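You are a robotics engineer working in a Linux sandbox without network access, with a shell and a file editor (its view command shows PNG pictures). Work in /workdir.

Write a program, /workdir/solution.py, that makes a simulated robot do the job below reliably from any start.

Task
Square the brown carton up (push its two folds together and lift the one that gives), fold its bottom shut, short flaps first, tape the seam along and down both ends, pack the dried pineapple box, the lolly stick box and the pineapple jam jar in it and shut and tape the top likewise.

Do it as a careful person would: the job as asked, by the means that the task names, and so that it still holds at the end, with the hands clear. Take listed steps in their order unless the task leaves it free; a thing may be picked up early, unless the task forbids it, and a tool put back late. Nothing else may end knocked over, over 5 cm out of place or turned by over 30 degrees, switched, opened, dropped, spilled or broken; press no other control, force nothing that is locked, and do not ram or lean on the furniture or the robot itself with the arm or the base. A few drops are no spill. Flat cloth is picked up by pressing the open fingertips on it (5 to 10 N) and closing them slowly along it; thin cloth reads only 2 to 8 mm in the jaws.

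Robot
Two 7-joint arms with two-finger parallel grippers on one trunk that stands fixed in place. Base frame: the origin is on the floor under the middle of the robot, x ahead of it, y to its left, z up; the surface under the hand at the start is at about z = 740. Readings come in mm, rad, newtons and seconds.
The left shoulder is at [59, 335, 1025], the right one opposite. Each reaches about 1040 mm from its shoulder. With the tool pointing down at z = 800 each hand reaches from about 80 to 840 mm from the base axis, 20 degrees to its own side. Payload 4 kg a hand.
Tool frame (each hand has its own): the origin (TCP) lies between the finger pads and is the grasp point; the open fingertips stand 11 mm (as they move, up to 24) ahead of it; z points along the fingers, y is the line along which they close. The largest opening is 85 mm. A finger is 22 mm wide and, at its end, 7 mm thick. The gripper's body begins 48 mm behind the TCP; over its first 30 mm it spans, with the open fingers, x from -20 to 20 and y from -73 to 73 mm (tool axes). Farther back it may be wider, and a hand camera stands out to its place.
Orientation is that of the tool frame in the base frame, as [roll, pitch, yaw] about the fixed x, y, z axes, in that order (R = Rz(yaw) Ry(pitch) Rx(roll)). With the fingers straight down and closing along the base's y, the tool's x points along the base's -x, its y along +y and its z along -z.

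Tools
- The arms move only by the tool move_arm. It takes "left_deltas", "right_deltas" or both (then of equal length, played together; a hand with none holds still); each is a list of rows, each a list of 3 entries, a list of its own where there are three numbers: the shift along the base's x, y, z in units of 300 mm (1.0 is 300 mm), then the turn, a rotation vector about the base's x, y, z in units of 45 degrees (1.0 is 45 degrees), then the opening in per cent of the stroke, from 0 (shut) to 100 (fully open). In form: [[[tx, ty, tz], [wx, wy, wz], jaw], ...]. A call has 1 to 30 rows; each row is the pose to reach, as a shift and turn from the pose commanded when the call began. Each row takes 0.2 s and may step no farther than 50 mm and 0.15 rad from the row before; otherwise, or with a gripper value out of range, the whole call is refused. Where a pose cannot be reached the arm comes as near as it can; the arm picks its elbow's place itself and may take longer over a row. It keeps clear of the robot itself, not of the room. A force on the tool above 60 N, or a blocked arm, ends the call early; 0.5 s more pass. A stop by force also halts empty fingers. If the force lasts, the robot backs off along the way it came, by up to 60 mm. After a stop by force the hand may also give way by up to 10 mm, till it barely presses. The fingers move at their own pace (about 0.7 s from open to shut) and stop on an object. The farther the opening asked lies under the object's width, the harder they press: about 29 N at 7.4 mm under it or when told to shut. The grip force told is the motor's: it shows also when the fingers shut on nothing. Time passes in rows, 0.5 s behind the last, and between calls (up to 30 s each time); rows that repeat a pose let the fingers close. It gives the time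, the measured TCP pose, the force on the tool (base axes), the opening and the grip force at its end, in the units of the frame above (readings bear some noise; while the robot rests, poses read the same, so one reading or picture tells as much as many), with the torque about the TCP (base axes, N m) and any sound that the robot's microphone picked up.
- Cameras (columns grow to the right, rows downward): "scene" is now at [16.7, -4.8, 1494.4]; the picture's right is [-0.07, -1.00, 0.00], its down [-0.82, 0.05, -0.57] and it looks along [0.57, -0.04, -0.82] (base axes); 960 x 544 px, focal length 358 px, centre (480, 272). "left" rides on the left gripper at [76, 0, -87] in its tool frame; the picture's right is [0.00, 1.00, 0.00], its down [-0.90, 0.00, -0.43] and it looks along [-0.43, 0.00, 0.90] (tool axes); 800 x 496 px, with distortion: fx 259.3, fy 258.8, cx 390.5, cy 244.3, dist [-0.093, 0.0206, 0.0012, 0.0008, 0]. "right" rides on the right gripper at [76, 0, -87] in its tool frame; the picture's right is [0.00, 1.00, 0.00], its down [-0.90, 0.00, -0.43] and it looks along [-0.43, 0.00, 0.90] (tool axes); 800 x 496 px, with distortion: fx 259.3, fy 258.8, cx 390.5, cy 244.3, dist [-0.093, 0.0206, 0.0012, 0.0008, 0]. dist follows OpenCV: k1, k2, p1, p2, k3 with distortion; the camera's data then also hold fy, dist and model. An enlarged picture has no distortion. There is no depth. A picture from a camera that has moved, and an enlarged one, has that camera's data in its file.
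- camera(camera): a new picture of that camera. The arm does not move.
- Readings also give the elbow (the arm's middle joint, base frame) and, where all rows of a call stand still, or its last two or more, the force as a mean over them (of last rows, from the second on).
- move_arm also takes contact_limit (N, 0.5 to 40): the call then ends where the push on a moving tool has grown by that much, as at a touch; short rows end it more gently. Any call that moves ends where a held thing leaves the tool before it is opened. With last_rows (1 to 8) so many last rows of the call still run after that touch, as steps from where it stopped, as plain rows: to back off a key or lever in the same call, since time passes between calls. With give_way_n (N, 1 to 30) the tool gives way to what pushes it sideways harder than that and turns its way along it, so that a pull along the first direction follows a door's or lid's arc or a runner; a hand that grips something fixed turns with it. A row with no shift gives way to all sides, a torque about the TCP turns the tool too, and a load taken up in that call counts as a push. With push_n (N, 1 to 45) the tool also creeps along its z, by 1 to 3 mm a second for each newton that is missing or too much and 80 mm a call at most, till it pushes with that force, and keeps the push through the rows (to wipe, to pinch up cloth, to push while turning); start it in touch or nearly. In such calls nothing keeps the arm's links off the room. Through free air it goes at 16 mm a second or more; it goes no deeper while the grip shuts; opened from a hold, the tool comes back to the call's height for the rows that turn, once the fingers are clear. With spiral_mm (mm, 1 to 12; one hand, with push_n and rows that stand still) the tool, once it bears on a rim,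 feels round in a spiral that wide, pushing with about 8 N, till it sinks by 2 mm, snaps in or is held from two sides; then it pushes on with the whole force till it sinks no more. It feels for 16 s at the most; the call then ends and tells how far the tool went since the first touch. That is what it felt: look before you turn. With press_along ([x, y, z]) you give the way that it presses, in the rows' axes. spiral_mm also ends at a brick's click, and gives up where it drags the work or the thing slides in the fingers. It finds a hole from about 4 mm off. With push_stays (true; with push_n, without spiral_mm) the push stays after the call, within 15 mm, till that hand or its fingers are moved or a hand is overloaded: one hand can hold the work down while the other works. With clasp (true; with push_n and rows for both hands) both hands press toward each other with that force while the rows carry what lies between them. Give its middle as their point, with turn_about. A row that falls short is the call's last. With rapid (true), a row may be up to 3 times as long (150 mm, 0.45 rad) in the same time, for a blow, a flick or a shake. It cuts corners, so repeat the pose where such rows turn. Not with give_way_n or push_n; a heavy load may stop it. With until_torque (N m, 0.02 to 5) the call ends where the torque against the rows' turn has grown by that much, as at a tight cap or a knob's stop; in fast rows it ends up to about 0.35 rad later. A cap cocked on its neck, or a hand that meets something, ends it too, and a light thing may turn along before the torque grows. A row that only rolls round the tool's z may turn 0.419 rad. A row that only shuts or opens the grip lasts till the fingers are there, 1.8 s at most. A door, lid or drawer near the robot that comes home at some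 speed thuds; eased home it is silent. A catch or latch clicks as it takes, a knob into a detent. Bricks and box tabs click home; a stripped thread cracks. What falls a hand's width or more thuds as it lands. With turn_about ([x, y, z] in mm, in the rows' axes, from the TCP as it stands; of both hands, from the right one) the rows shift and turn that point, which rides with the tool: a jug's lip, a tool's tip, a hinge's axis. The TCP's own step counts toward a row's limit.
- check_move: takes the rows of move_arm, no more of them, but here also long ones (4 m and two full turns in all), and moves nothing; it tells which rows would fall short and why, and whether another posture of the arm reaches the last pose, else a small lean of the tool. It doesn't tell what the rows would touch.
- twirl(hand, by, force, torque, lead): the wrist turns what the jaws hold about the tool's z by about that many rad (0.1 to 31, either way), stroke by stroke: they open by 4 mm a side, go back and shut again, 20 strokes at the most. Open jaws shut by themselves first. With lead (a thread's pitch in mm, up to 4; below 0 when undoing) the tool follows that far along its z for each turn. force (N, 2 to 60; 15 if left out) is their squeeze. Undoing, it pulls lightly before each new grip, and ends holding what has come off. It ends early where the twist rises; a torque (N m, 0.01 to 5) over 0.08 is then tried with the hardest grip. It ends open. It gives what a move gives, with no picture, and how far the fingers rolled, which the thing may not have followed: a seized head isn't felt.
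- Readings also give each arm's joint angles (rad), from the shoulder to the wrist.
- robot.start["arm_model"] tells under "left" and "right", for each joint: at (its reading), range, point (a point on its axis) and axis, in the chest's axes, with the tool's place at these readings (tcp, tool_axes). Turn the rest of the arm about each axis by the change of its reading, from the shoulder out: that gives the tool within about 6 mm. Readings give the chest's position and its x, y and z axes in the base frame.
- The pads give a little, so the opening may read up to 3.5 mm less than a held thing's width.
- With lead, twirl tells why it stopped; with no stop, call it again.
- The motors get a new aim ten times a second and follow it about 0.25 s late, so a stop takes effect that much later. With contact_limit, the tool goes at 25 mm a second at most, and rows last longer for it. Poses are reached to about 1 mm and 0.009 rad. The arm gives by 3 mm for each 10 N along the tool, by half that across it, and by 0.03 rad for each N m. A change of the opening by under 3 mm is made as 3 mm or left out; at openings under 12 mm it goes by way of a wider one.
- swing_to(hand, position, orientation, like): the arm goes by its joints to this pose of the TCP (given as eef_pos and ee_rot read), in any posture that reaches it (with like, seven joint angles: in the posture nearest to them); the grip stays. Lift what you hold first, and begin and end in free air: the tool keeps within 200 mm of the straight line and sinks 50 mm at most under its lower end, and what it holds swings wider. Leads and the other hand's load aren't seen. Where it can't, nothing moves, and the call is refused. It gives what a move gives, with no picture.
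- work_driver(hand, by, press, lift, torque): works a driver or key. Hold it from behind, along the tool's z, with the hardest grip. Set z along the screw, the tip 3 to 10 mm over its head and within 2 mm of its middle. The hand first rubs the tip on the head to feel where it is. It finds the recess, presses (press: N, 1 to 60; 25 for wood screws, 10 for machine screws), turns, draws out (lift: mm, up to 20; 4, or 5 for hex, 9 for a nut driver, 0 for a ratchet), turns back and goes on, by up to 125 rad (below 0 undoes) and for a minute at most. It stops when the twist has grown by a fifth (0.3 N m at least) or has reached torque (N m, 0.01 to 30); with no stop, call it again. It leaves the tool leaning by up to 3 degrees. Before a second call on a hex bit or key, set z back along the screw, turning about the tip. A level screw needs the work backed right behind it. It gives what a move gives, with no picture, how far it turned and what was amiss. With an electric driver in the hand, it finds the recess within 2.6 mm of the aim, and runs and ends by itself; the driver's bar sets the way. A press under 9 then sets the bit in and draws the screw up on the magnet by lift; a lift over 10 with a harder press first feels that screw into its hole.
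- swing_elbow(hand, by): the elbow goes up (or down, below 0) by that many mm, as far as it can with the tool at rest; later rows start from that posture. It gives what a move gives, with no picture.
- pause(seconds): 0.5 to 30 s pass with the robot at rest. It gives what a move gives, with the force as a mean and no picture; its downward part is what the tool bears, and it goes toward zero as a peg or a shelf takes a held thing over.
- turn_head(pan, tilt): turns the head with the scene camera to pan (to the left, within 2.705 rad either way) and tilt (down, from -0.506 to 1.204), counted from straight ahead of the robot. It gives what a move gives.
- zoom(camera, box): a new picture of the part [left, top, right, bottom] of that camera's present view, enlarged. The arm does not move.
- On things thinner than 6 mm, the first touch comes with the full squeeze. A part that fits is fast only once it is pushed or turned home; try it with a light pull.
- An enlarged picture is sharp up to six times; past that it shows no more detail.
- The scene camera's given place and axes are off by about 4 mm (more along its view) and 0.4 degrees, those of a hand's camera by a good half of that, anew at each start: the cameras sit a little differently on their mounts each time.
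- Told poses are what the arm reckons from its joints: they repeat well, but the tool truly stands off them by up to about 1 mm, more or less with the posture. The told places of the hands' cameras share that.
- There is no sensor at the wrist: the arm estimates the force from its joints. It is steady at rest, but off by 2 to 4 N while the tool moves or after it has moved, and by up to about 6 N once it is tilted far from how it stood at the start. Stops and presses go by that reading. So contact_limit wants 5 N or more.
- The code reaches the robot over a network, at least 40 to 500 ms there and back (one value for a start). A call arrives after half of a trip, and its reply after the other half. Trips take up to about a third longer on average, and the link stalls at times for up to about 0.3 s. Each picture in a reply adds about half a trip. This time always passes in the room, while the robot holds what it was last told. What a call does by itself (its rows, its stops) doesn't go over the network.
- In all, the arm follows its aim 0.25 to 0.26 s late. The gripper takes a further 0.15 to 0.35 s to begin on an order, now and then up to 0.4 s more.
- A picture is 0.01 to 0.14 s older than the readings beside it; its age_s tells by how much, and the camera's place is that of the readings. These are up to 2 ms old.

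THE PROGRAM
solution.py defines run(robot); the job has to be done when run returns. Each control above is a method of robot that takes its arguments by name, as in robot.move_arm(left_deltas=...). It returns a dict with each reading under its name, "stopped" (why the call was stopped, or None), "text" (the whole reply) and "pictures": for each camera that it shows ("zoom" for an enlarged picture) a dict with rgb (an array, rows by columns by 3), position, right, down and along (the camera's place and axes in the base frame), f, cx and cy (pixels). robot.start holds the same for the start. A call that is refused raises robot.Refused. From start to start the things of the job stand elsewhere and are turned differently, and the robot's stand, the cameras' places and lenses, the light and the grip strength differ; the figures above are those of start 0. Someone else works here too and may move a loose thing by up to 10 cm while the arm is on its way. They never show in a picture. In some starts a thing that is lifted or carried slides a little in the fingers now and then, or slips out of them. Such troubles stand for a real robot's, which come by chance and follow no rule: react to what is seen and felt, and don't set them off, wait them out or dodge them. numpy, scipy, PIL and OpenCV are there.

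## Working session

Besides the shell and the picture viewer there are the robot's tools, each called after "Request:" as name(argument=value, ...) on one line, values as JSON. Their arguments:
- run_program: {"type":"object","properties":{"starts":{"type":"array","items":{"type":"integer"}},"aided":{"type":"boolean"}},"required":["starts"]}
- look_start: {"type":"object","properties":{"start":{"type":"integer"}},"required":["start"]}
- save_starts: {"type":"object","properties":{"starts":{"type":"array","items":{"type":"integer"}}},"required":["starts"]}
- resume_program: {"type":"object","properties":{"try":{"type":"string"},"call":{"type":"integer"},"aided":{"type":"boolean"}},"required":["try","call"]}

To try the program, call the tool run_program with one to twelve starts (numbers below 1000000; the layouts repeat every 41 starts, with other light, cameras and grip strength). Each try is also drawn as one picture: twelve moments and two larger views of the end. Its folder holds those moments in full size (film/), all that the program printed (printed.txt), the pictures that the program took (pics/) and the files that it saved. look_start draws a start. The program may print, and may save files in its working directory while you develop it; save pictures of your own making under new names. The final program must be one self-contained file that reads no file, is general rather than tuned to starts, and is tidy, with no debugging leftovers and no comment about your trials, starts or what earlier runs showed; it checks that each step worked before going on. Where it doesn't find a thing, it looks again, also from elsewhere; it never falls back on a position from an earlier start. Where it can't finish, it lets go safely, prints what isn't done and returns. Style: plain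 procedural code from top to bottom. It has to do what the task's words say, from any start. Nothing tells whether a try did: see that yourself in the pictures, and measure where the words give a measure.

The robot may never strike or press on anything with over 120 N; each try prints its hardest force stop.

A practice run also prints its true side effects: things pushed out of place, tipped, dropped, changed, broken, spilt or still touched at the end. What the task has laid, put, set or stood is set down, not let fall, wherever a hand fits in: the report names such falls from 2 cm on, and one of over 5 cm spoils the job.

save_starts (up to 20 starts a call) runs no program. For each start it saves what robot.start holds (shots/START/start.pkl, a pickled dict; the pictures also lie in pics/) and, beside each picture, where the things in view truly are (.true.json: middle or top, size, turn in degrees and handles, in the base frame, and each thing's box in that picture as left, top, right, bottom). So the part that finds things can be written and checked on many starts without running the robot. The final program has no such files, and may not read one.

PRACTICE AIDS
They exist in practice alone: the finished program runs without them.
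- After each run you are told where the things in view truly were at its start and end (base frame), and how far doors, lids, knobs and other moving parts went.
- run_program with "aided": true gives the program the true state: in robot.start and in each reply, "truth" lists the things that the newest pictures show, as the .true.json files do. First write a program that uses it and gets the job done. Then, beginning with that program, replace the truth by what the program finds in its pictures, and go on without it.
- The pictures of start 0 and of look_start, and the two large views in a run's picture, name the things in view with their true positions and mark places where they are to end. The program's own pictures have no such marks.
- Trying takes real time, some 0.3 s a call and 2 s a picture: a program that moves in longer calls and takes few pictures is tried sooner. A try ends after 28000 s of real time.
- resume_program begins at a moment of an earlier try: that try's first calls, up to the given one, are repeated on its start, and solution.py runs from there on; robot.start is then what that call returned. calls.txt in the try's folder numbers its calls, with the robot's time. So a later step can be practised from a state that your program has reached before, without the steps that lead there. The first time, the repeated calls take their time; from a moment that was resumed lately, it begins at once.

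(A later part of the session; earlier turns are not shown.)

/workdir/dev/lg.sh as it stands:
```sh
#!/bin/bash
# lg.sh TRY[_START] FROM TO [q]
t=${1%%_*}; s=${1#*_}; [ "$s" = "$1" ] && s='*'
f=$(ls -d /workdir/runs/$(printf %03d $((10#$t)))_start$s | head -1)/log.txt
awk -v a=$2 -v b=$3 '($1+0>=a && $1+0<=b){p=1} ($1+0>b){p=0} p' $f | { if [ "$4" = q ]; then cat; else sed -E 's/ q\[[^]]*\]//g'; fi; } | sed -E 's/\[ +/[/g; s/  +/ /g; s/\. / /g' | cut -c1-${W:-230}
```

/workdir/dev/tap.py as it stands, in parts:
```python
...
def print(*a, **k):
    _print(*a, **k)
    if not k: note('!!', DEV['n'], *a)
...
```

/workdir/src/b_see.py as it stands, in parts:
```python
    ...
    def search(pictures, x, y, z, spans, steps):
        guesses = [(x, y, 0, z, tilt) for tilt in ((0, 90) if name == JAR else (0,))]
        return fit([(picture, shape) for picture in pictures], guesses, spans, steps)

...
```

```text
truly, at the start (base frame, mm): brown carton middle [509.0, -174.0, 742.0], turned -112.0 degrees; dried pineapple box middle [613.0, 120.0, 764.0], turned -158.0 degrees; brown carton inside top [470.0, -159.0, 823.0], turned -112.0 degrees; lolly stick box middle [581.0, 199.0, 759.0], turned -158.0 degrees; pineapple jam jar middle [642.0, 45.0, 774.0], turned -158.0 degrees; brown carton back wall middle [449.0, -323.0, 751.0], turned to 178.0 degrees (shut 90.0, open 0.0); teal goods tray middle [611.0, 124.0, 745.0], turned -158.0 degrees; brown carton back bottom flap middle [367.0, -289.0, 751.0], turned to 0.0 degrees (shut 90.0, open 0.0); brown carton back top flap middle [532.0, -356.0, 751.0], turned to 0.0 degrees (shut 90.0, open 0.0); brown carton left wall middle [520.0, -146.0, 748.0], turned to 2.0 degrees (shut 90.0, open 0.0); brown carton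 front bottom flap middle [426.0, -141.0, 742.0], turned to 0.0 degrees (shut 90.0, open 0.0); brown carton front top flap middle [591.0, -207.0, 742.0], turned to 0.0 degrees (shut 90.0, open 0.0); brown carton left bottom flap middle [441.0, -115.0, 748.0], turned to 0.0 degrees (shut 90.0, open 0.0); brown carton left top flap middle [599.0, -178.0, 748.0], turned to 0.0 degrees (shut 90.0, open 0.0); red tape gun middle [537.0, -527.0, 769.0], turned 2.0 degrees
truly, at the end (base frame, mm): brown carton middle [511.0, -204.0, 790.0], turned -90.0 degrees; lolly stick box middle [429.0, -243.0, 802.0], turned -89.0 degrees; pineapple jam jar middle [427.0, -140.0, 777.0], turned 2.0 degrees; brown carton right top flap middle [428.0, -277.0, 834.0], turned to 90.0 degrees (shut 90.0, open 0.0); brown carton right wall middle [429.0, -318.0, 790.0], turned to 88.3 degrees (shut 90.0, open 0.0); brown carton back top flap middle [388.0, -208.0, 838.0], turned to 90.3 degrees (shut 90.0, open 0.0); brown carton front top flap middle [471.0, -204.0, 838.0], turned to 90.3 degrees (shut 90.0, open 0.0); red tape gun middle [539.0, -527.0, 769.0], turned 2.0 degrees; brown carton back wall middle [348.0, -208.0, 790.0], turned to 91.7 degrees (shut 90.0, open 0.0); brown carton left top flap middle [431.0, -135.0, 834.0], turned to 90.0 degrees (shut 90.0, open 0.0)
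truly, parts that move: brown carton back wall turns from 90 (shut) to 0 (open) degrees: 178 at the start, 49.1 to 178 on the way, 91.7 at the end; brown carton back bottom flap turns from 90 (shut) to 0 (open) degrees: 0 at the start, 0 to 90.3 on the way, 90 at the end; brown carton back top flap turns from 90 (shut) to 0 (open) degrees: 0 at the start, -1.5 to 90.3 on the way, 90.3 at the end; brown carton left wall turns from 90 (shut) to 0 (open) degrees: 2 at the start, 2 to 130.9 on the way, 88.3 at the end; brown carton front bottom flap turns from 90 (shut) to 0 (open) degrees: 0 at the start, 0 to 90.4 on the way, 90 at the end; brown carton front top flap turns from 90 (shut) to 0 (open) degrees: 0 at the start, -1.2 to 90.4 on the way, 90.3 at the end; brown carton left bottom flap turns from 90 (shut) to 0 (open) degrees: 0 at the start, 0 to 94.4 on the way, 89.7 at the end; brown carton left top flap turns from 90 (shut) to 0 (open) degrees: 0 at the start, 0 to 94 on the way, 90 at the end
== end 433 1094.5 C[ 429.5 -206.   790. ] y-90 t90 p88 bb90 bt90 fb90 ft90 lb90 lt90 rb90 rt90

start 155: the program ran to its end; ended at 1013 s after 414 calls; force stops 0; side effects: none; picture: runs/066_start155/film.png
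truly, at the start (base frame, mm): brown carton middle [447.0, -170.0, 742.0], turned -80.0 degrees; dried pineapple box middle [452.0, 183.0, 764.0], turned 68.0 degrees; brown carton inside top [406.0, -177.0, 823.0], turned -80.0 degrees; lolly stick box middle [531.0, 151.0, 759.0], turned 68.0 degrees; pineapple jam jar middle [378.0, 212.0, 774.0], turned 68.0 degrees; teal goods tray middle [457.0, 181.0, 745.0], turned 68.0 degrees; brown carton back wall middle [474.0, -327.0, 751.0], turned to 178.0 degrees (shut 90.0, open 0.0); brown carton back top flap middle [562.0, -313.0, 751.0], turned to 0.0 degrees (shut 90.0, open 0.0); brown carton back bottom flap middle [386.0, -342.0, 751.0], turned to 0.0 degrees (shut 90.0, open 0.0); brown carton left wall middle [442.0, -140.0, 748.0], turned to 2.0 degrees (shut 90.0, open 0.0); brown carton front top flap middle [535.0, -155.0, 742.0], turned to 0.0 degrees (shut 90.0, open 0.0); brown carton front bottom flap middle [360.0, -184.0, 742.0], turned to 0.0 degrees (shut 90.0, open 0.0); brown carton left top flap middle [526.0, -126.0, 748.0], turned to 0.0 degrees (shut 90.0, open 0.0); brown carton left bottom flap middle [359.0, -154.0, 748.0], turned to 0.0 degrees (shut 90.0, open 0.0); red tape gun middle [435.0, -569.0, 769.0], turned 7.0 degrees; carton leaflet middle [810.0, -249.0, 873.0], turned -96.0 degrees
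truly, at the end (base frame, mm): brown carton middle [511.0, -199.0, 790.0], turned -90.0 degrees; lolly stick box middle [429.0, -238.0, 802.0], turned -89.0 degrees; pineapple jam jar middle [428.0, -138.0, 777.0], turned -94.0 degrees; brown carton right top flap middle [427.0, -273.0, 834.0], turned to 90.0 degrees (shut 90.0, open 0.0); brown carton right wall middle [428.0, -314.0, 790.0], turned to 87.7 degrees (shut 90.0, open 0.0); red tape gun middle [434.0, -568.0, 769.0], turned 7.0 degrees; brown carton back top flap middle [388.0, -205.0, 838.0], turned to 90.3 degrees (shut 90.0, open 0.0); brown carton front top flap middle [470.0, -199.0, 838.0], turned to 90.3 degrees (shut 90.0, open 0.0); brown carton back wall middle [347.0, -205.0, 790.0], turned to 92.3 degrees (shut 90.0, open 0.0); brown carton left top flap middle [431.0, -131.0, 834.0], turned to 90.0 degrees (shut 90.0, open 0.0); teal goods tray middle [457.0, 181.0, 745.0], turned 68.0 degrees
truly, parts that move: brown carton back wall turns from 90 (shut) to 0 (open) degrees: 178 at the start, 50.2 to 178 on the way, 92.3 at the end; brown carton back top flap turns from 90 (shut) to 0 (open) degrees: 0 at the start, -1 to 90.3 on the way, 90.3 at the end; brown carton back bottom flap turns from 90 (shut) to 0 (open) degrees: 0 at the start, 0 to 90.3 on the way, 90 at the end; brown carton left wall turns from 90 (shut) to 0 (open) degrees: 2 at the start, 2 to 129.8 on the way, 87.7 at the end; brown carton front top flap turns from 90 (shut) to 0 (open) degrees: 0 at the start, -1 to 90.4 on the way, 90.3 at the end; brown carton front bottom flap turns from 90 (shut) to 0 (open) degrees: 0 at the start, 0 to 90.4 on the way, 90 at the end; brown carton left top flap turns from 90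 (shut) to 0 (open) degrees: 0 at the start, 0 to 92.7 on the way, 90 at the end; brown carton left bottom flap turns from 90 (shut) to 0 (open) degrees: 0 at the start, 0 to 94.2 on the way, 89.7 at the end
== end 414 1012.4 C[ 429. -202.  790.] y-90 t90 p88 bb90 bt90 fb90 ft90 lb90 lt90 rb90 rt90

start 156: the program ran to its end; ended at 1394 s after 513 calls; force stops 0; side effects: none; picture: runs/066_start156/film.png
truly, at the start (base frame, mm): brown carton middle [505.0, -119.0, 742.0], turned -82.0 degrees; dried pineapple box middle [542.0, 154.0, 764.0], turned -4.0 degrees; brown carton inside top [464.0, -126.0, 823.0], turned -82.0 degrees; lolly stick box middle [537.0, 69.0, 759.0], turned -4.0 degrees; pineapple jam jar middle [547.0, 233.0, 774.0], turned -4.0 degrees; brown carton back bottom flap middle [441.0, -291.0, 751.0], turned to 0.0 degrees (shut 90.0, open 0.0); brown carton back wall middle [529.0, -278.0, 751.0], turned to 178.0 degrees (shut 90.0, open 0.0); brown carton back top flap middle [617.0, -265.0, 751.0], turned to 0.0 degrees (shut 90.0, open 0.0); teal goods tray middle [542.0, 149.0, 745.0], turned -4.0 degrees; brown carton front bottom flap middle [418.0, -132.0, 742.0], turned to 0.0 degrees (shut 90.0, open 0.0); brown carton left bottom flap middle [417.0, -102.0, 748.0], turned to 0.0 degrees (shut 90.0, open 0.0); brown carton left wall middle [501.0, -90.0, 748.0], turned to 2.0 degrees (shut 90.0, open 0.0); brown carton front top flap middle [593.0, -106.0, 742.0], turned to 0.0 degrees (shut 90.0, open 0.0); brown carton left top flap middle [585.0, -77.0, 748.0], turned to 0.0 degrees (shut 90.0, open 0.0); red tape gun middle [473.0, -511.0, 769.0], turned 25.0 degrees; carton leaflet middle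 [810.0, -213.0, 873.0], turned -96.0 degrees
truly, at the end (base frame, mm): brown carton middle [512.0, -197.0, 790.0], turned -90.0 degrees; dried pineapple box middle [429.0, -239.0, 767.0], turned 90.0 degrees; lolly stick box middle [430.0, -239.0, 802.0], turned 91.0 degrees; pineapple jam jar middle [429.0, -142.0, 777.0], turned 171.0 degrees; brown carton right top flap middle [429.0, -271.0, 834.0], turned to 90.0 degrees (shut 90.0, open 0.0); brown carton right wall middle [430.0, -312.0, 790.0], turned to 88.2 degrees (shut 90.0, open 0.0); red tape gun middle [470.0, -508.0, 769.0], turned 25.0 degrees; brown carton back top flap middle [389.0, -202.0, 838.0], turned to 90.3 degrees (shut 90.0, open 0.0); brown carton front top flap middle [471.0, -197.0, 838.0], turned to 90.3 degrees (shut 90.0, open 0.0); brown carton back wall middle [348.0, -202.0, 790.0], turned to 91.8 degrees (shut 90.0, open 0.0); brown carton left top flap middle [431.0, -129.0, 834.0], turned to 90.0 degrees (shut 90.0, open 0.0)
truly, parts that move: brown carton back bottom flap turns from 90 (shut) to 0 (open) degrees: 0 at the start, -1.5 to 90.3 on the way, 90 at the end; brown carton back wall turns from 90 (shut) to 0 (open) degrees: 178 at the start, 49.9 to 178 on the way, 91.8 at the end; brown carton back top flap turns from 90 (shut) to 0 (open) degrees: 0 at the start, -1.3 to 90.3 on the way, 90.3 at the end; brown carton front bottom flap turns from 90 (shut) to 0 (open) degrees: 0 at the start, -1 to 90.4 on the way, 90 at the end; brown carton left bottom flap turns from 90 (shut) to 0 (open) degrees: 0 at the start, 0 to 94.6 on the way, 89.7 at the end; brown carton left wall turns from 90 (shut) to 0 (open) degrees: 2 at the start, 2 to 130.1 on the way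, 88.2 at the end; brown carton front top flap turns from 90 (shut) to 0 (open) degrees: 0 at the start, -2 to 90.4 on the way, 90.3 at the end; brown carton left top flap turns from 90 (shut) to 0 (open) degrees: 0 at the start, 0 to 93.3 on the way, 90 at the end
While trying to pack the dried pineapple box: stopped in row 5 (left hand): the held thing left the tool
While trying to tape the top to one end: stopped in row 29 (right hand): the held thing left the tool
== end 513 1392.9 C[ 430.  -199.5  790. ] y-90 t90 p88 bb90 bt90 fb90 ft90 lb90 lt90 rb90 rt90

start 160: the program ran to its end; ended at 1024 s after 412 calls; force stops 0; side effects: none; picture: runs/066_start160/film.png
truly, at the start (base frame, mm): brown carton middle [475.0, -83.0, 742.0], turned -81.0 degrees; dried pineapple box middle [578.0, 201.0, 764.0], turned 113.0 degrees; brown carton inside top [434.0, -90.0, 823.0], turned -81.0 degrees; lolly stick box middle [656.0, 235.0, 759.0], turned 113.0 degrees; pineapple jam jar middle [505.0, 170.0, 774.0], turned 113.0 degrees; brown carton back wall middle [501.0, -241.0, 751.0], turned to 178.0 degrees (shut 90.0, open 0.0); brown carton back bottom flap middle [413.0, -255.0, 751.0], turned to 0.0 degrees (shut 90.0, open 0.0); brown carton back top flap middle [589.0, -227.0, 751.0], turned to 0.0 degrees (shut 90.0, open 0.0); brown carton left wall middle [471.0, -54.0, 748.0], turned to 2.0 degrees (shut 90.0, open 0.0); brown carton front bottom flap middle [388.0, -98.0, 742.0], turned to 0.0 degrees (shut 90.0, open 0.0); brown carton front top flap middle [563.0, -69.0, 742.0], turned to 0.0 degrees (shut 90.0, open 0.0); brown carton left bottom flap middle [387.0, -67.0, 748.0], turned to 0.0 degrees (shut 90.0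, open 0.0); brown carton left top flap middle [554.0, -40.0, 748.0], turned to 0.0 degrees (shut 90.0, open 0.0); carton leaflet middle [814.0, -212.0, 873.0], turned -92.0 degrees; teal goods tray middle [583.0, 203.0, 745.0], turned 113.0 degrees; red tape gun middle [468.0, -544.0, 769.0], turned -5.0 degrees
truly, at the end (base frame, mm): brown carton middle [511.0, -199.0, 790.0], turned -90.0 degrees; lolly stick box middle [427.0, -241.0, 802.0], turned -89.0 degrees; pineapple jam jar middle [426.0, -134.0, 777.0], turned -67.0 degrees; brown carton right top flap middle [428.0, -272.0, 834.0], turned to 90.0 degrees (shut 90.0, open 0.0); brown carton right wall middle [429.0, -313.0, 790.0], turned to 88.1 degrees (shut 90.0, open 0.0); red tape gun middle [467.0, -541.0, 769.0], turned -4.0 degrees; brown carton back top flap middle [388.0, -204.0, 838.0], turned to 90.3 degrees (shut 90.0, open 0.0); brown carton front top flap middle [470.0, -199.0, 838.0], turned to 90.3 degrees (shut 90.0, open 0.0); brown carton right bottom flap middle [428.0, -272.0, 745.0], turned to 89.7 degrees (shut 90.0, open 0.0); brown carton back wall middle [347.0, -204.0, 790.0], turned to 91.9 degrees (shut 90.0, open 0.0); brown carton left top flap middle [430.0, -130.0, 834.0], turned to 90.0 degrees (shut 90.0, open 0.0)
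truly, parts that move: brown carton back wall turns from 90 (shut) to 0 (open) degrees: 178 at the start, 49.2 to 178 on the way, 91.9 at the end; brown carton back bottom flap turns from 90 (shut) to 0 (open) degrees: 0 at the start, 0 to 90.3 on the way, 90 at the end; brown carton back top flap turns from 90 (shut) to 0 (open) degrees: 0 at the start, -1.2 to 90.3 on the way, 90.3 at the end; brown carton left wall turns from 90 (shut) to 0 (open) degrees: 2 at the start, 2 to 130.8 on the way, 88.1 at the end; brown carton front bottom flap turns from 90 (shut) to 0 (open) degrees: 0 at the start, 0 to 90.4 on the way, 90 at the end; brown carton front top flap turns from 90 (shut) to 0 (open) degrees: 0 at the start, -1.6 to 90.4 on the way, 90.3 at the end; brown carton left bottom flap turns from 90 (shut) to 0 (open) degrees: 0 at the start, 0 to 94.2 on the way, 89.7 at the end; brown carton left top flap turns from 90 (shut) to 0 (open) degrees: 0 at the start, 0 to 94.2 on the way, 90 at the end
== end 412 1023.2 C[ 429.  -201.5  790. ] y-90 t90 p88 bb90 bt90 fb90 ft90 lb90 lt90 rb90 rt90

start 162: the program ran to its end; ended at 1124 s after 430 calls; force stops 0; side effects: none; picture: runs/066_start162/film.png
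truly, at the start (base frame, mm): brown carton middle [455.0, -23.0, 742.0], turned -110.0 degrees; dried pineapple box middle [453.0, 277.0, 764.0], turned -28.0 degrees; brown carton inside top [415.0, -9.0, 823.0], turned -110.0 degrees; lolly stick box middle [413.0, 202.0, 759.0], turned -28.0 degrees; pineapple jam jar middle [491.0, 347.0, 774.0], turned -28.0 degrees; teal goods tray middle [451.0, 273.0, 745.0], turned -28.0 degrees; brown carton left bottom flap middle [385.0, 34.0, 748.0], turned to 0.0 degrees (shut 90.0, open 0.0); brown carton front bottom flap middle [372.0, 7.0, 742.0], turned to 0.0 degrees (shut 90.0, open 0.0); brown carton back bottom flap middle [317.0, -144.0, 751.0], turned to 0.0 degrees (shut 90.0, open 0.0); brown carton left wall middle [465.0, 5.0, 748.0], turned to 2.0 degrees (shut 90.0, open 0.0); brown carton back wall middle [401.0, -174.0, 751.0], turned to 178.0 degrees (shut 90.0, open 0.0); brown carton left top flap middle [545.0, -24.0, 748.0], turned to 0.0 degrees (shut 90.0, open 0.0); brown carton front top flap middle [539.0, -54.0, 742.0], turned to 0.0 degrees (shut 90.0, open 0.0); brown carton back top flap middle [484.0, -204.0, 751.0], turned to 0.0 degrees (shut 90.0, open 0.0); red tape gun middle [401.0, -387.0, 769.0], turned 6.0 degrees
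truly, at the end (base frame, mm): brown carton middle [511.0, -150.0, 790.0], turned -90.0 degrees; brown carton inside top [429.0, -150.0, 748.0], turned -90.0 degrees; lolly stick box middle [428.0, -188.0, 802.0], turned 91.0 degrees; pineapple jam jar middle [427.0, -80.0, 777.0], turned 153.0 degrees; red tape gun middle [400.0, -385.0, 769.0], turned 6.0 degrees; brown carton right top flap middle [428.0, -222.0, 834.0], turned to 90.0 degrees (shut 90.0, open 0.0); brown carton right wall middle [429.0, -263.0, 790.0], turned to 89.1 degrees (shut 90.0, open 0.0); brown carton front top flap middle [470.0, -150.0, 838.0], turned to 90.3 degrees (shut 90.0, open 0.0); teal goods tray middle [451.0, 273.0, 745.0], turned -28.0 degrees; brown carton back top flap middle [388.0, -152.0, 838.0], turned to 90.3 degrees (shut 90.0, open 0.0); brown carton right bottom flap middle [428.0, -222.0, 745.0], turned to 89.7 degrees (shut 90.0, open 0.0); brown carton back wall middle [347.0, -152.0, 790.0], turned to 90.9 degrees (shut 90.0, open 0.0)
truly, parts that move: brown carton left bottom flap turns from 90 (shut) to 0 (open) degrees: 0 at the start, 0 to 93.4 on the way, 89.7 at the end; brown carton front bottom flap turns from 90 (shut) to 0 (open) degrees: 0 at the start, 0 to 90.4 on the way, 90 at the end; brown carton back bottom flap turns from 90 (shut) to 0 (open) degrees: 0 at the start, 0 to 90.3 on the way, 90 at the end; brown carton left wall turns from 90 (shut) to 0 (open) degrees: 2 at the start, 2 to 130.5 on the way, 89.1 at the end; brown carton back wall turns from 90 (shut) to 0 (open) degrees: 178 at the start, 49.5 to 178 on the way, 90.9 at the end; brown carton left top flap turns from 90 (shut) to 0 (open) degrees: 0 at the start, 0 to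 93.8 on the way, 90 at the end; brown carton front top flap turns from 90 (shut) to 0 (open) degrees: 0 at the start, -1.3 to 90.5 on the way, 90.3 at the end; brown carton back top flap turns from 90 (shut) to 0 (open) degrees: 0 at the start, -1.2 to 90.3 on the way, 90.3 at the end
== end 430 1123.5 C[ 429. -151.  790.] y-90 t90 p89 bb90 bt90 fb90 ft90 lb90 lt90 rb90 rt90
```

```bash
cd /workdir; grep -nE "^(==|!!)" runs/066_start148/log.txt | cut -c1-200; W=260 dev/lg.sh 66_148 55 110
```

```text
1:== 0 look over the table call 0 t0 C[ 375.5 -242.5  746.5] y-120 t0 p2
16:== 1 slide the gun aside call 15 t22 C[ 375.5 -242.5  746.5] y-120 t0 p2
28:== 2 square the carton up call 26 t46 C[ 375.5 -242.5  746.5] y-120 t0 p2
55:== 3 stand it bottom up call 52 t118 C[ 448.  -293.   822.5] y-91 t0 p80
73:== 4 fold the bottom shut call 68 t156 C[ 428.5 -199.   869. ] y-91 t90 p91
97:!! 89 While trying to fold the bottom shut: the long flaps are not folded in
107:!! 98 While trying to fold the bottom shut: stopped in row 10 (right hand): the force on the tool passed its limit at 110 N (the readings are from after the stop)
115:!! 105 While trying to fold the bottom shut: the carton has been moved
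123:!! 112 While trying to fold the bottom shut: the carton has been moved
131:!! 119 While trying to fold the bottom shut: the carton has been moved
139:!! 126 While trying to fold the bottom shut: the carton has been moved
147:!! 133 While trying to fold the bottom shut: the carton has been moved
155:!! 140 While trying to fold the bottom shut: the carton has been moved
159:!! 143 GAVE UP 4 143 C[ 430.5 -204.   869. ] y-84 t90 p88 fb50 lb89 rb85
55 FIT tip_over check_unmoved [448.4 -293.1 -90.7] q0.97 err[0.4 -0.1 0.3]
56 t127 move_ tip_over:1075 C[448 -293 822.5] y-91 t0 p80 |l [443 -142 830] F[1 -1 3] o60.5/0 |r [444 -470 825] F[-2 -1 -1] o60.9/0
57 t128 move_ tip_over:1077 C[448 -301.5 820.5] y-91 t0 p74 |l [443 -163 830] F[0 0 3] o60.5/0 |r [444 -445 825] F[-2 -2 -2] o60.9/0
58 t130 move_ tip_over:1079 C[450 -292.5 823.5] y-90 t0 p90 |l [444 -161 830] F[-1 7 4] o60.9/1 |r [445 -428 826] F[-3 -10 -1] o61.2/2
59 t137 move_ tip_over:1085 C[431 -202.5 884.5] y-90 t88 p90 |l [439 -71 893] F[-3 9 3] o60.9/0 |r [433 -337 889] F[-1 -9 2] o61.2/1
60 t139 move_ tip_over:1085 C[429.5 -200 869 ] y-91 t90 p91 |l [439 -68 876] F[-3 11 3] o60.9/1 |r [432 -334 870] F[-1 -10 4] o61.2/4
61 t141 move_ tip_over:1088 C[428.5 -199 869 ] y-91 t90 p91 |l [437 -51 880] F[-4 0 3] o60.5/0 |r [432 -351 875] F[-2 2 3] o60.5/0
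62 t142 move_ tip_over:1089 C[428.5 -199 869 ] y-91 t90 p91 |l [437 -21 1020] F[-4 2 0] o60.5/0 |r [432 -381 1016] F[-1 1 3] o59.8/0
63 t146 move_ rest:283 C[428.5 -199 869 ] y-91 t90 p91 |r [441 -446 1103] F[0 0 0] o60.5/0
64 t148 swing take_posture:256 C[428.5 -199 869 ] y-91 t90 p91 |l [482 129 1038] F[-2 0 5] o60.5/0
65 t151 swing take_posture:256 C[428.5 -199 869 ] y-91 t90 p91 |l [484 291 1064] F[-1 0 2] o60.5/0
66 t154 swing take_posture:256 C[428.5 -199 869 ] y-91 t90 p91 |l [440 446 1103] F[2 -1 0] o60.5/0
67 t156 swing take_posture:256 C[428.5 -199 869 ] y-91 t90 p91 |r [440 -446 1102] F[0 -1 0] o60.5/0
68 FIT tip_over find_carton [428.4 -199.2 -90.4] q0.98 err[-0.1 -0.2 0.6]
68 SEE lit 35 130.0 0.91
== 4 fold the bottom shut call 68 t156 C[428.5 -199 869 ] y-91 t90 p91
69 FIT shut_flaps find_carton [428.6 -199.3 -90.1] q0.98 err[0.1 -0.3 0.9]
70 t160 move_ shut_flaps:1171 C[428.5 -199 869 ] y-91 t90 p91 |l [422 -36 1074] F[-1 -1 2] o0.0/29 |r [422 -360 1079] F[-1 0 -1] o0.0/32
71 FIT shut_flaps check_unmoved [428.9 -199.4 -90.2] q0.98 err[0.4 -0.4 0.8]
72 t162 move_ shut_flaps:1173 C[428.5 -199 869 ] y-91 t90 p91 |l [423 -46 983] F[-2 0 2] o0.0/28 |r [422 -350 989] F[0 1 0] o0.0/31
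73 t166 move_ shut_flaps:1174 C[428 -206.5 869 ] y-91 t90 p91 lb92 rb93 |l [423 -126 940] F[-1 -4 8] o0.0/29 |r [423 -269 938] F[0 -1 4] o0.0/29
74 t169 move_ shut_flaps:1175 C[431.5 -205.5 869 ] y-89 t90 p88 lb93 rb46 |r [423 -307 1046] F[-1 2 0] o0.0/31
75 t173 move_ shut_flaps:1176 C[433 -205.5 869 ] y-88 t90 p88 lb94 rb46 |r [481 -245 981] F[-1 -1 1] o84.7/0
76 t176 move_ shut_flaps:1177 C[433.5 -204.5 869 ] y-88 t90 p88 lb95 rb94 |r [482 -199 921] F[1 0 3] o85.3/2
77 t181 move_ shut_flaps:1179 C[433.5 -204.5 869 ] y-88 t90 p88 lb94 rb94 |l [347 -130 1034] F[-1 1 3] o0.0/29
78 t188 move_ shut_flaps:1182 C[434 -204.5 869 ] y-88 t90 p88 fb84 lb94 rb93 |l [428 -129 949] F[0 1 8] o0.0/28
79 t189 move_ shut_flaps:1182 C[434 -204.5 869 ] y-88 t90 p88 fb88 lb94 rb93 |l [429 -129 944] F[-2 0 7] o0.0/28
80 t192 move_ shut_flaps:1183 C[434 -204.5 869 ] y-88 t90 p88 fb44 lb94 rb94 |l [344 -136 996] F[1 0 3] o0.0/28
81 t196 move_ shut_flaps:1184 C[436 -204.5 869 ] y-88 t90 p88 fb90 lb94 rb93 |l [409 -136 944] F[-4 2 12] o0.0/28
82 t199 move_ shut_flaps:1186 C[437.5 -204.5 869 ] y-88 t90 p88 bt3 fb90 lb90 rb90 |r [511 -269 1034] F[0 0 0] o0.0/28
83 t205 move_ shut_flaps:1187 C[437 -204.5 869 ] y-88 t90 p88 bt3 fb90 lb90 rb90 |r [429 -269 946] F[-1 1 0] o0.0/28
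84 t206 move_ shut_flaps:1187 C[437 -204.5 869 ] y-88 t90 p88 bt3 fb90 lb90 rb90 |r [429 -269 939] F[-1 0 5] o0.0/28
85 t217 pause wait:224 C[437 -204.5 869 ] y-88 t90 p88 bt3 fb90 lb90 rb90
86 t220 move_ shut_flaps:1189 C[435 -203.5 869 ] y-88 t90 p88 fb50 lb89 rb85 |l [361 -138 1107] F[0 1 2] o0.0/29 |r [453 -269 1118] F[0 2 0] o0.0/28
87 t224 move_ rest:283 C[435 -203.5 869 ] y-88 t90 p88 fb50 lb89 rb85 |l [441 446 1103] F[0 0 -1] o0.0/29 |r [441 -446 1103] F[0 0 1] o0.0/28
88 t227 swing take_posture:256 C[435 -203.5 869 ] y-88 t90 p88 fb50 lb89 rb85 |l [441 446 1102] F[1 2 1] o0.0/28
89 FIT shut_flaps find_carton [440.5 -204 -92.5] q0.95 err[5.5 -0.5 -4.5]
89 SEE lit -46 76 1.7
89 SEE lit 46 76 0.78
!! 89 While trying to fold the bottom shut: the long flaps are not folded in
90 t228 move_ rest:283 C[435 -203.5 869 ] y-88 t90 p88 fb50 lb89 rb85 |l [440 446 1103] F[0 0 0] o0.0/28 |r [440 -446 1102] F[0 0 1] o0.0/28
91 FIT shut_flaps find_carton [440.5 -204 -92.4] q0.95 err[5.5 -0.5 -4.4]
92 t232 move_ shut_flaps:1171 C[435 -203.5 869 ] y-88 t90 p88 fb50 lb89 rb85 |l [442 -40 1074] F[-2 -2 2] o0.0/29 |r [428 -363 1079] F[0 1 0] o0.0/28
93 FIT shut_flaps check_unmoved [440.5 -203.9 -92.8] q0.95 err[5.5 -0.4 -4.8]
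94 t235 move_ shut_flaps:1173 C[435 -203.5 869 ] y-88 t90 p88 fb50 lb89 rb85 |l [440 -51 983] F[-1 2 4] o0.0/28 |r [428 -354 989] F[-1 1 0] o0.0/28
95 t239 move_ shut_flaps:1174 C[421 -205 869.] y-88 t90 p88 fb68 ft5 lb90 rb92 |l [439 -128 940] F[0 -1 12] o0.0/29 |r [431 -273 940] F[-2 0 6] o0.0/29
96 t242 move_ shut_flaps:1175 C[420.5 -205 869 ] y-88 t90 p88 fb68 ft5 lb91 rb88 |r [430 -311 1046] F[-1 1 0] o0.0/28
97 t246 move_ shut_flaps:1176 C[420 -205 869.] y-88 t90 p88 bb-5 fb68 ft5 lb91 rb88 |r [497 -243 1002] F[0 9 33] o86.0/0
98 t249 move_ shut_flaps:1177 C[428 -206 869.] y-84 t90 p88 bb-4 fb66 lb90 rb87 |r [495 -216 967] F[-2 0 1] o85.3/0 stopped in row 10 (right hand): the force on the tool passed its limit at 110 N (the readings are from after the stop); the commanded pose is no
!! 98 While trying to fold the bottom shut: stopped in row 10 (right hand): the force on the tool passed its limit at 110 N (the readings are from after the stop)
99 t250 move_ let_go:1421 C[429 -206 869.] y-84 t90 p88 bb-4 fb65 lb90 rb87 |r [494 -216 968] F[-1 0 0] o85.3/0
100 t253 move_ withdraw:275 C[430.5 -204 869 ] y-84 t90 p88 fb50 lb89 rb85 |l [440 -114 1068] F[-2 0 2] o0.0/29 |r [495 -217 1071] F[0 0 0] o85.3/0
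101 t257 move_ rest:283 C[430.5 -204 869 ] y-84 t90 p88 fb50 lb89 rb85 |l [439 446 1101] F[-2 0 0] o0.0/28 |r [439 -446 1103] F[0 1 -1] o85.3/0
102 FIT shut_flaps find_carton [461.8 -211.5 -162.4] q0.98 err[31.3 -7.5 -78.4]
103 FIT swivel find_carton [463.3 -210.8 17.8] q0.98 err[32.8 -6.8 -78.2]
104 t263 move_ swivel:1110 C[430.5 -204 869 ] y-84 t90 p88 fb50 lb89 rb85 |l [455 -81 954] F[0 0 2] o60.5/0 |r [533 -322 955] F[0 0 1] o60.5/0
105 FIT swivel check_unmoved [462.5 -223.6 9.3] q0.97 err[32 -19.6 -86.7]
!! 105 While trying to fold the bottom shut: the carton has been moved
106 t264 move_ let_go:1421 C[430.5 -204 869 ] y-84 t90 p88 fb50 lb89 rb85 |r [533 -322 955] F[0 0 1] o60.5/0
107 t266 move_ withdraw:275 C[430.5 -204 869 ] y-84 t90 p88 fb50 lb89 rb85 |l [452 -73 1071] F[-1 0 1] o60.5/0 |r [535 -329 1071] F[-1 1 0] o60.5/0
108 t269 move_ rest:283 C[430.5 -204 869 ] y-84 t90 p88 fb50 lb89 rb85 |l [440 447 1103] F[1 -1 0] o60.5/0 |r [440 -445 1103] F[0 0 0] o60.5/0
109 FIT shut_flaps find_carton [461.7 -211 17.7] q0.98 err[31.2 -7 -78.3]
110 FIT swivel find_carton [463.7 -211.4 18.6] q0.98 err[33.2 -7.4 -77.4]
```

View /workdir/runs/066_start148/film.png

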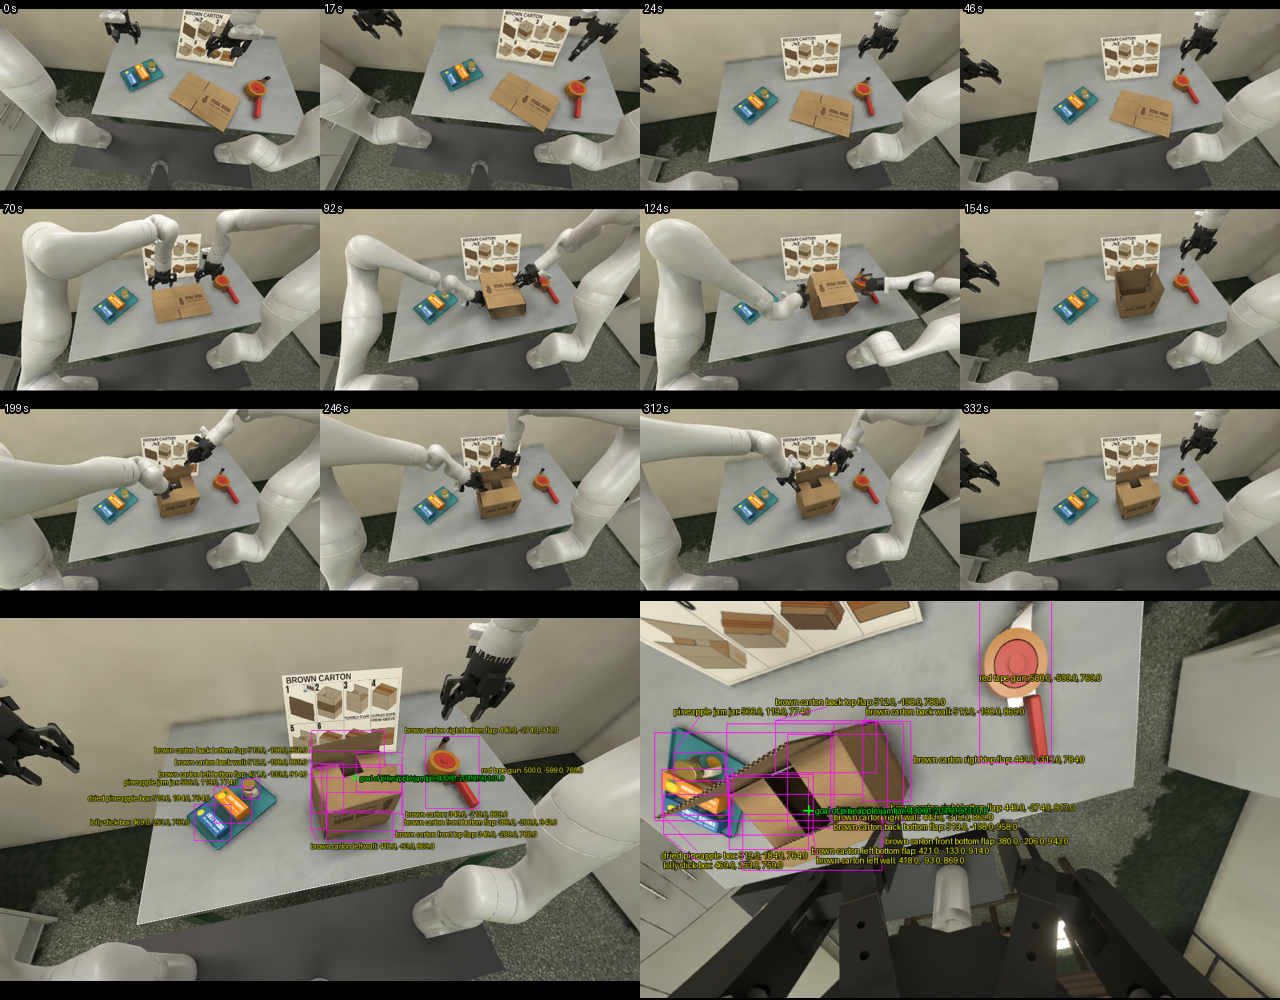

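```bash
cd /workdir && cat dev/tap.py | head -70; cat dev/cmp.py; cat > dev/drift.py <<'E'
import glob,re,numpy as np,sys
rows=[]
for f in sorted(glob.glob('runs/0[5-9]*_start*/log.txt')):
    L=open(f).read().split('\n'); 
    if int(f[5:8])<53: continue
    i=0
    while i<len(L):
        m=re.match(r'\d+ FIT shut_flaps find_carton \[ *([-\d.]+) +([-\d.]+) +([-\d.]+) *\]',L[i])
        if m and i+3<len(L) and 'move_ shut_flaps' in L[i+1]:
            est=np.array(m.groups(),float); mv=[]
            for l in L[i+1:i+22]:
                if 'move_ shut_flaps' in l:
                    c=re.search(r'C\[ *([-\d.]+) +([-\d.]+) +([-\d.]+) *\] y(-?\d+)',l); mv.append((np.array(c.groups(),float),l))
                if l.startswith('!!') or l.startswith('=='): break
            if len(mv)>=12:
                def err(c,a):
                    dy=(c[3]-est[2]+90)%180-90
                    return c[0]-est[0]+a*np.radians(dy), c[1]-est[1], dy
                rows.append((f[5:-8],mv[0][0][2],err(mv[4][0],0),err(mv[6][0],-60),err(mv[11][0],60)))
        i+=1
for z,n in ((869,'bottom'),(790,'top')):
    R=[r for r in rows if abs(r[1]-z)<8]
    print(n,len(R))
    for k,nm in ((2,'shorts'),(3,'near'),(4,'far')):
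        a=np.array([r[k] for r in R]); print(nm,'mean',a.mean(0).round(1),'sd',a.std(0).round(1),'min',a.min(0).round(1),'max',a.max(0).round(1))
    print([(r[0],round(r[3][0]),round(r[4][0])) for r in R if abs(r[4][0])>5 or abs(r[3][0])>4])
E
python3 dev/drift.py
```

```text
# ================= development shim (never in the final program)
import pickle, json, sys, traceback
np.set_printoptions(precision=1, suppress=True, linewidth=250)
DEV = dict(T={}, n=0, log=open('log.txt', 'w'), fresh=[])
def say(*a): print(*a); print(*a, file=DEV['log'])
def note(*a): print(*a, file=DEV['log']); DEV['log'].flush()
def true_box():
    T = DEV['T']; f = T['brown carton']; F = np.array(f['centre'], float); b = T.get('brown carton back wall')
    ex = heading(f['yaw']); phi = 180 - b['now']; a = np.array(b['axis']); B = np.array(b['centre'], float)
    return (F + B) / 2, f['yaw'], phi, a
def status():
    T = DEV['T']; o = []
    if 'brown carton back wall' in T:
        c, yaw, phi, a = true_box(); o.append(f"C{c} y{yaw:.0f} t{T['brown carton']['tilt']} p{phi:.0f}")
    for n, t in sorted(T.items()):
        if 'flap' in n and abs(t['now']) > 2.5: o.append(''.join(x[0] for x in n.split()[2:4]) + f"{t['now']:.0f}")
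    g = T.get('red tape gun')
    if g and 'red tape gun' in DEV['fresh'] and DEV.get('gun'): o = [f"G{np.round(g['centre']).astype(int)} y{g['yaw']:.0f} t{g['tilt']}"] + o[:1]
    return ' '.join(o)
class Tap:
    def __init__(s, r): s.r = r; s.start = r.start; s.Refused = r.Refused; s.keep(r.start)
    def keep(s, r):
        DEV['T'].update({t['name']: t for t in r.get('truth', [])}); DEV['fresh'] = [t['name'] for t in r.get('truth', [])]
    def __getattr__(s, name):
        def call(**k):
            where = [f'{f.name}:{f.lineno}' for f in traceback.extract_stack()[:-1] if f.filename.endswith('solution.py') and f.name not in ('move', 'run', 'approach', 'grip', 'photo', 'zoom_on', 'carry_out', 'photo_from_above', 'logged')][-2:]
            DEV['n'] += 1; DEV['gun'] = 'gun' in ''.join(where[-1:])
            try: r = getattr(s.r, name)(**k)
            except s.Refused as e: note(DEV['n'], name, *where, 'REFUSED', e); raise
            s.keep(r)
            if name in ('camera', 'zoom'):
                json.dump(dict(truth=r.get('truth'), all=DEV['T'], where=where, carton={k: np.array(v).tolist() for k, v in state.get('carton', {}).items()}, reply={k: v for k, v in state['reply'].items() if k not in ('pictures', 'truth', 'text', 'arm_model')}), open(f"t{DEV['n']:03d}.json", 'w'))
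                return r
            extra = [l[:170] for l in r['text'].split('\n') if not l.startswith(('clock', 'left_', 'right_', 'chest', 'head', 'left joints', 'right joints', 'stops so'))]
            hs = [h for h in HANDS if h + '_deltas' in k or k.get('hand') == h]
            note(DEV['n'], f"t{r['clock']:.0f}", name[:5], where[-1], status(), *[f"|{h[0]} {np.round(r[h + '_eef_pos']).astype(int)} F{np.round(r[h + '_wrist_force']).astype(int)} o{r[h + '_opening']:.1f}/{r[h + '_grip_force']:.0f} q{np.array(r[h + '_joint angles'])}".replace('  ', ' ').replace('[ ', '[') for h in hs], *extra)
            return r
        return call
def dev_begin(robot):
    tap = Tap(robot)
    if SAVED:
        saved = pickle.loads(bytes.fromhex(SAVED)); DEV['T'] = {**saved.pop('T'), **DEV['T']}; DEV['n'] = saved.pop('n'); state.update(saved); state['robot'] = tap
    else: begin(tap)
def dev_save(k):
    d={a: b for a, b in state.items() if a not in ('robot', 'picture')}
    if 'view' in d: d['view']={**d['view'], 'pixels': np.zeros(d['view']['pixels'].shape[:2] + (0,))}
    pickle.dump({**d, 'reply': {a: b for a, b in state['reply'].items() if a != 'pictures'}, 'T': DEV['T'], 'n': DEV['n']}, open(f'state{k}.pkl', 'wb'))
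_print = print
def print(*a, **k):
    _print(*a, **k)
    if not k: note('!!', DEV['n'], *a)
def say(*a): print(*a)
def run(robot):
    dev_begin(robot)
    for k, step in list(enumerate(STEPS))[FIRST:LAST + 1]:
        dev_save(k); note(f"== {k} {step[0]} call {DEV['n']} t{state['reply']['clock']:.0f}", status())
        if not carry_out(*step): say('GAVE UP', k, DEV['n'], status()); state['robot'].camera(camera='scene'); return
    dev_save(k + 1); say('== end', DEV['n'], state['reply']['clock'], status())


# ================= logging of what vision finds (development only)
def truth_of(who, f):
    T = DEV['T']
    try:
        if 'hang' in who:
            g = T['red tape gun']; p, R = measured('right'); c = np.array(g['centre']); d = unit(c - np.array(g['handles'][0])); w = unit(np.cross(d, -R[:, 1])); u = turn(w, -10.) @ d
            return np.array([math.degrees(math.atan2(u @ R[:, 2], u @ R[:, 0])), u @ (p - c), w @ (p - c)])
        if 'gun' in who: g = T['red tape gun']; t = [*g['centre'][:2], g['yaw']] if len(f) < 4 else [*g['handles'][0][:2], g['yaw'], g['handles'][0][2], 0, g['tilt']]
        elif 'tray' in who: g = T['teal goods tray']; t = [*g['centre'][:2], g['yaw']]
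        elif 'good' in who or 'pack' in who and 'carton' not in who and 'unmoved' not in who: g = min((T[n] for n in SIZES), key=lambda g: np.linalg.norm(g['centre'][:2] - f[:2])); t = [*g['centre'][:2], g['yaw']]
        else: c, y, a, _ = true_box(); t = [*c[:2], y, a]
        t = np.array((list(t) + [0, 0, 0])[:len(f)], float); t[2:3] = f[2:3] + wrap(t[2:3] - f[2:3], 180); return t
    except KeyError: return None
def _fit(*a, _f=fit):
    f, q = _f(*a); who = ' '.join([x.name for x in traceback.extract_stack()[:-1] if x.filename.endswith('solution.py') and x.name not in ('run', 'carry_out', 'seek', '<genexpr>', 'straight_carton', 'logged')][-2:]); t = truth_of(who, f)
    note(DEV['n'], 'FIT', who, f, f'q{q:.2f}', '' if t is None else f'err{f - t}'); return f, q
fit = _fit
def watch(f):
    def logged(*a):
        r = f(*a); note(DEV['n'], 'SEE', f.__name__, r); return r
    return logged
def lit(across, height, _f=lit):
    along = range(-80, 81, 5); w = tint(state['picture'], along, [-HALF_WIDE], np.arange(755, 825, 5) - state['carton']['centre'][2])
    note(DEV['n'], 'SEE lit', across, height, round(float(tint(state['picture'], along, [across], [height])[2] / w[2]), 2)); return _f(across, height)
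def taped(picture, along, heights, _f=taped):
    card = tint(picture, along, (-52, -46, -40, 40, 46, 52), heights)[1]
    note(DEV['n'], 'SEE taped', int(np.mean(along)), int(np.mean(heights)), [round(float(tint(picture, along, s * np.arange(6, 18, 3), heights)[1] - card), 2) for s in (-1, 1)]); return _f(picture, along, heights)
bottom 40
shorts mean [-0.6 -2.1  1. ] sd [2.  2.4 0.8] min [-3.9 -6.8 -1.2] max [4.4 0.7 2.8]
near mean [-2.1 -0.8  0.9] sd [3.4 3.  1.9] min [-15.   -5.8  -7.1] max [2.9 7.9 2.8]
far mean [ 2.8 -0.9  0.9] sd [6.4 2.9 1.9] min [-24.8  -5.8  -7.1] max [11.1  6.9  2.8]
[('053_start100', 0, 5), ('062_start104', 0, 6), ('063_start123', -2, 5), ('063_start124', -6, 2), ('063_start130', 1, 6), ('063_start131', -4, 5), ('063_start132', -1, 6), ('063_start133', 3, 9), ('063_start133', -15, -25), ('063_start133', -13, -22), ('064_start136', 0, 6), ('065_start157', -1, 6), ('065_start175', -5, 1), ('065_start177', -5, 2), ('066_start147', 0, 6), ('066_start148', 3, 11), ('066_start151', 2, 7), ('066_start152', 1, 6), ('066_start154', -2, 6), ('066_start156', -6, 2)]
top 26
shorts mean [-1.6 -0.2 -0.6] sd [0.9 0.8 0.5] min [-4.3 -1.9 -1.6] max [0.4 1.6 0.3]
near mean [-0.9 -0.2 -0.6] sd [0.9 0.8 0.5] min [-2.9 -1.9 -1.6] max [1.1 1.6 0.3]
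far mean [-2.1 -0.2 -0.6] sd [1.2 0.8 0.5] min [-5.7 -1.9 -1.6] max [-0.1  1.6  0.3]
[('063_start126', -3, -6)]
```

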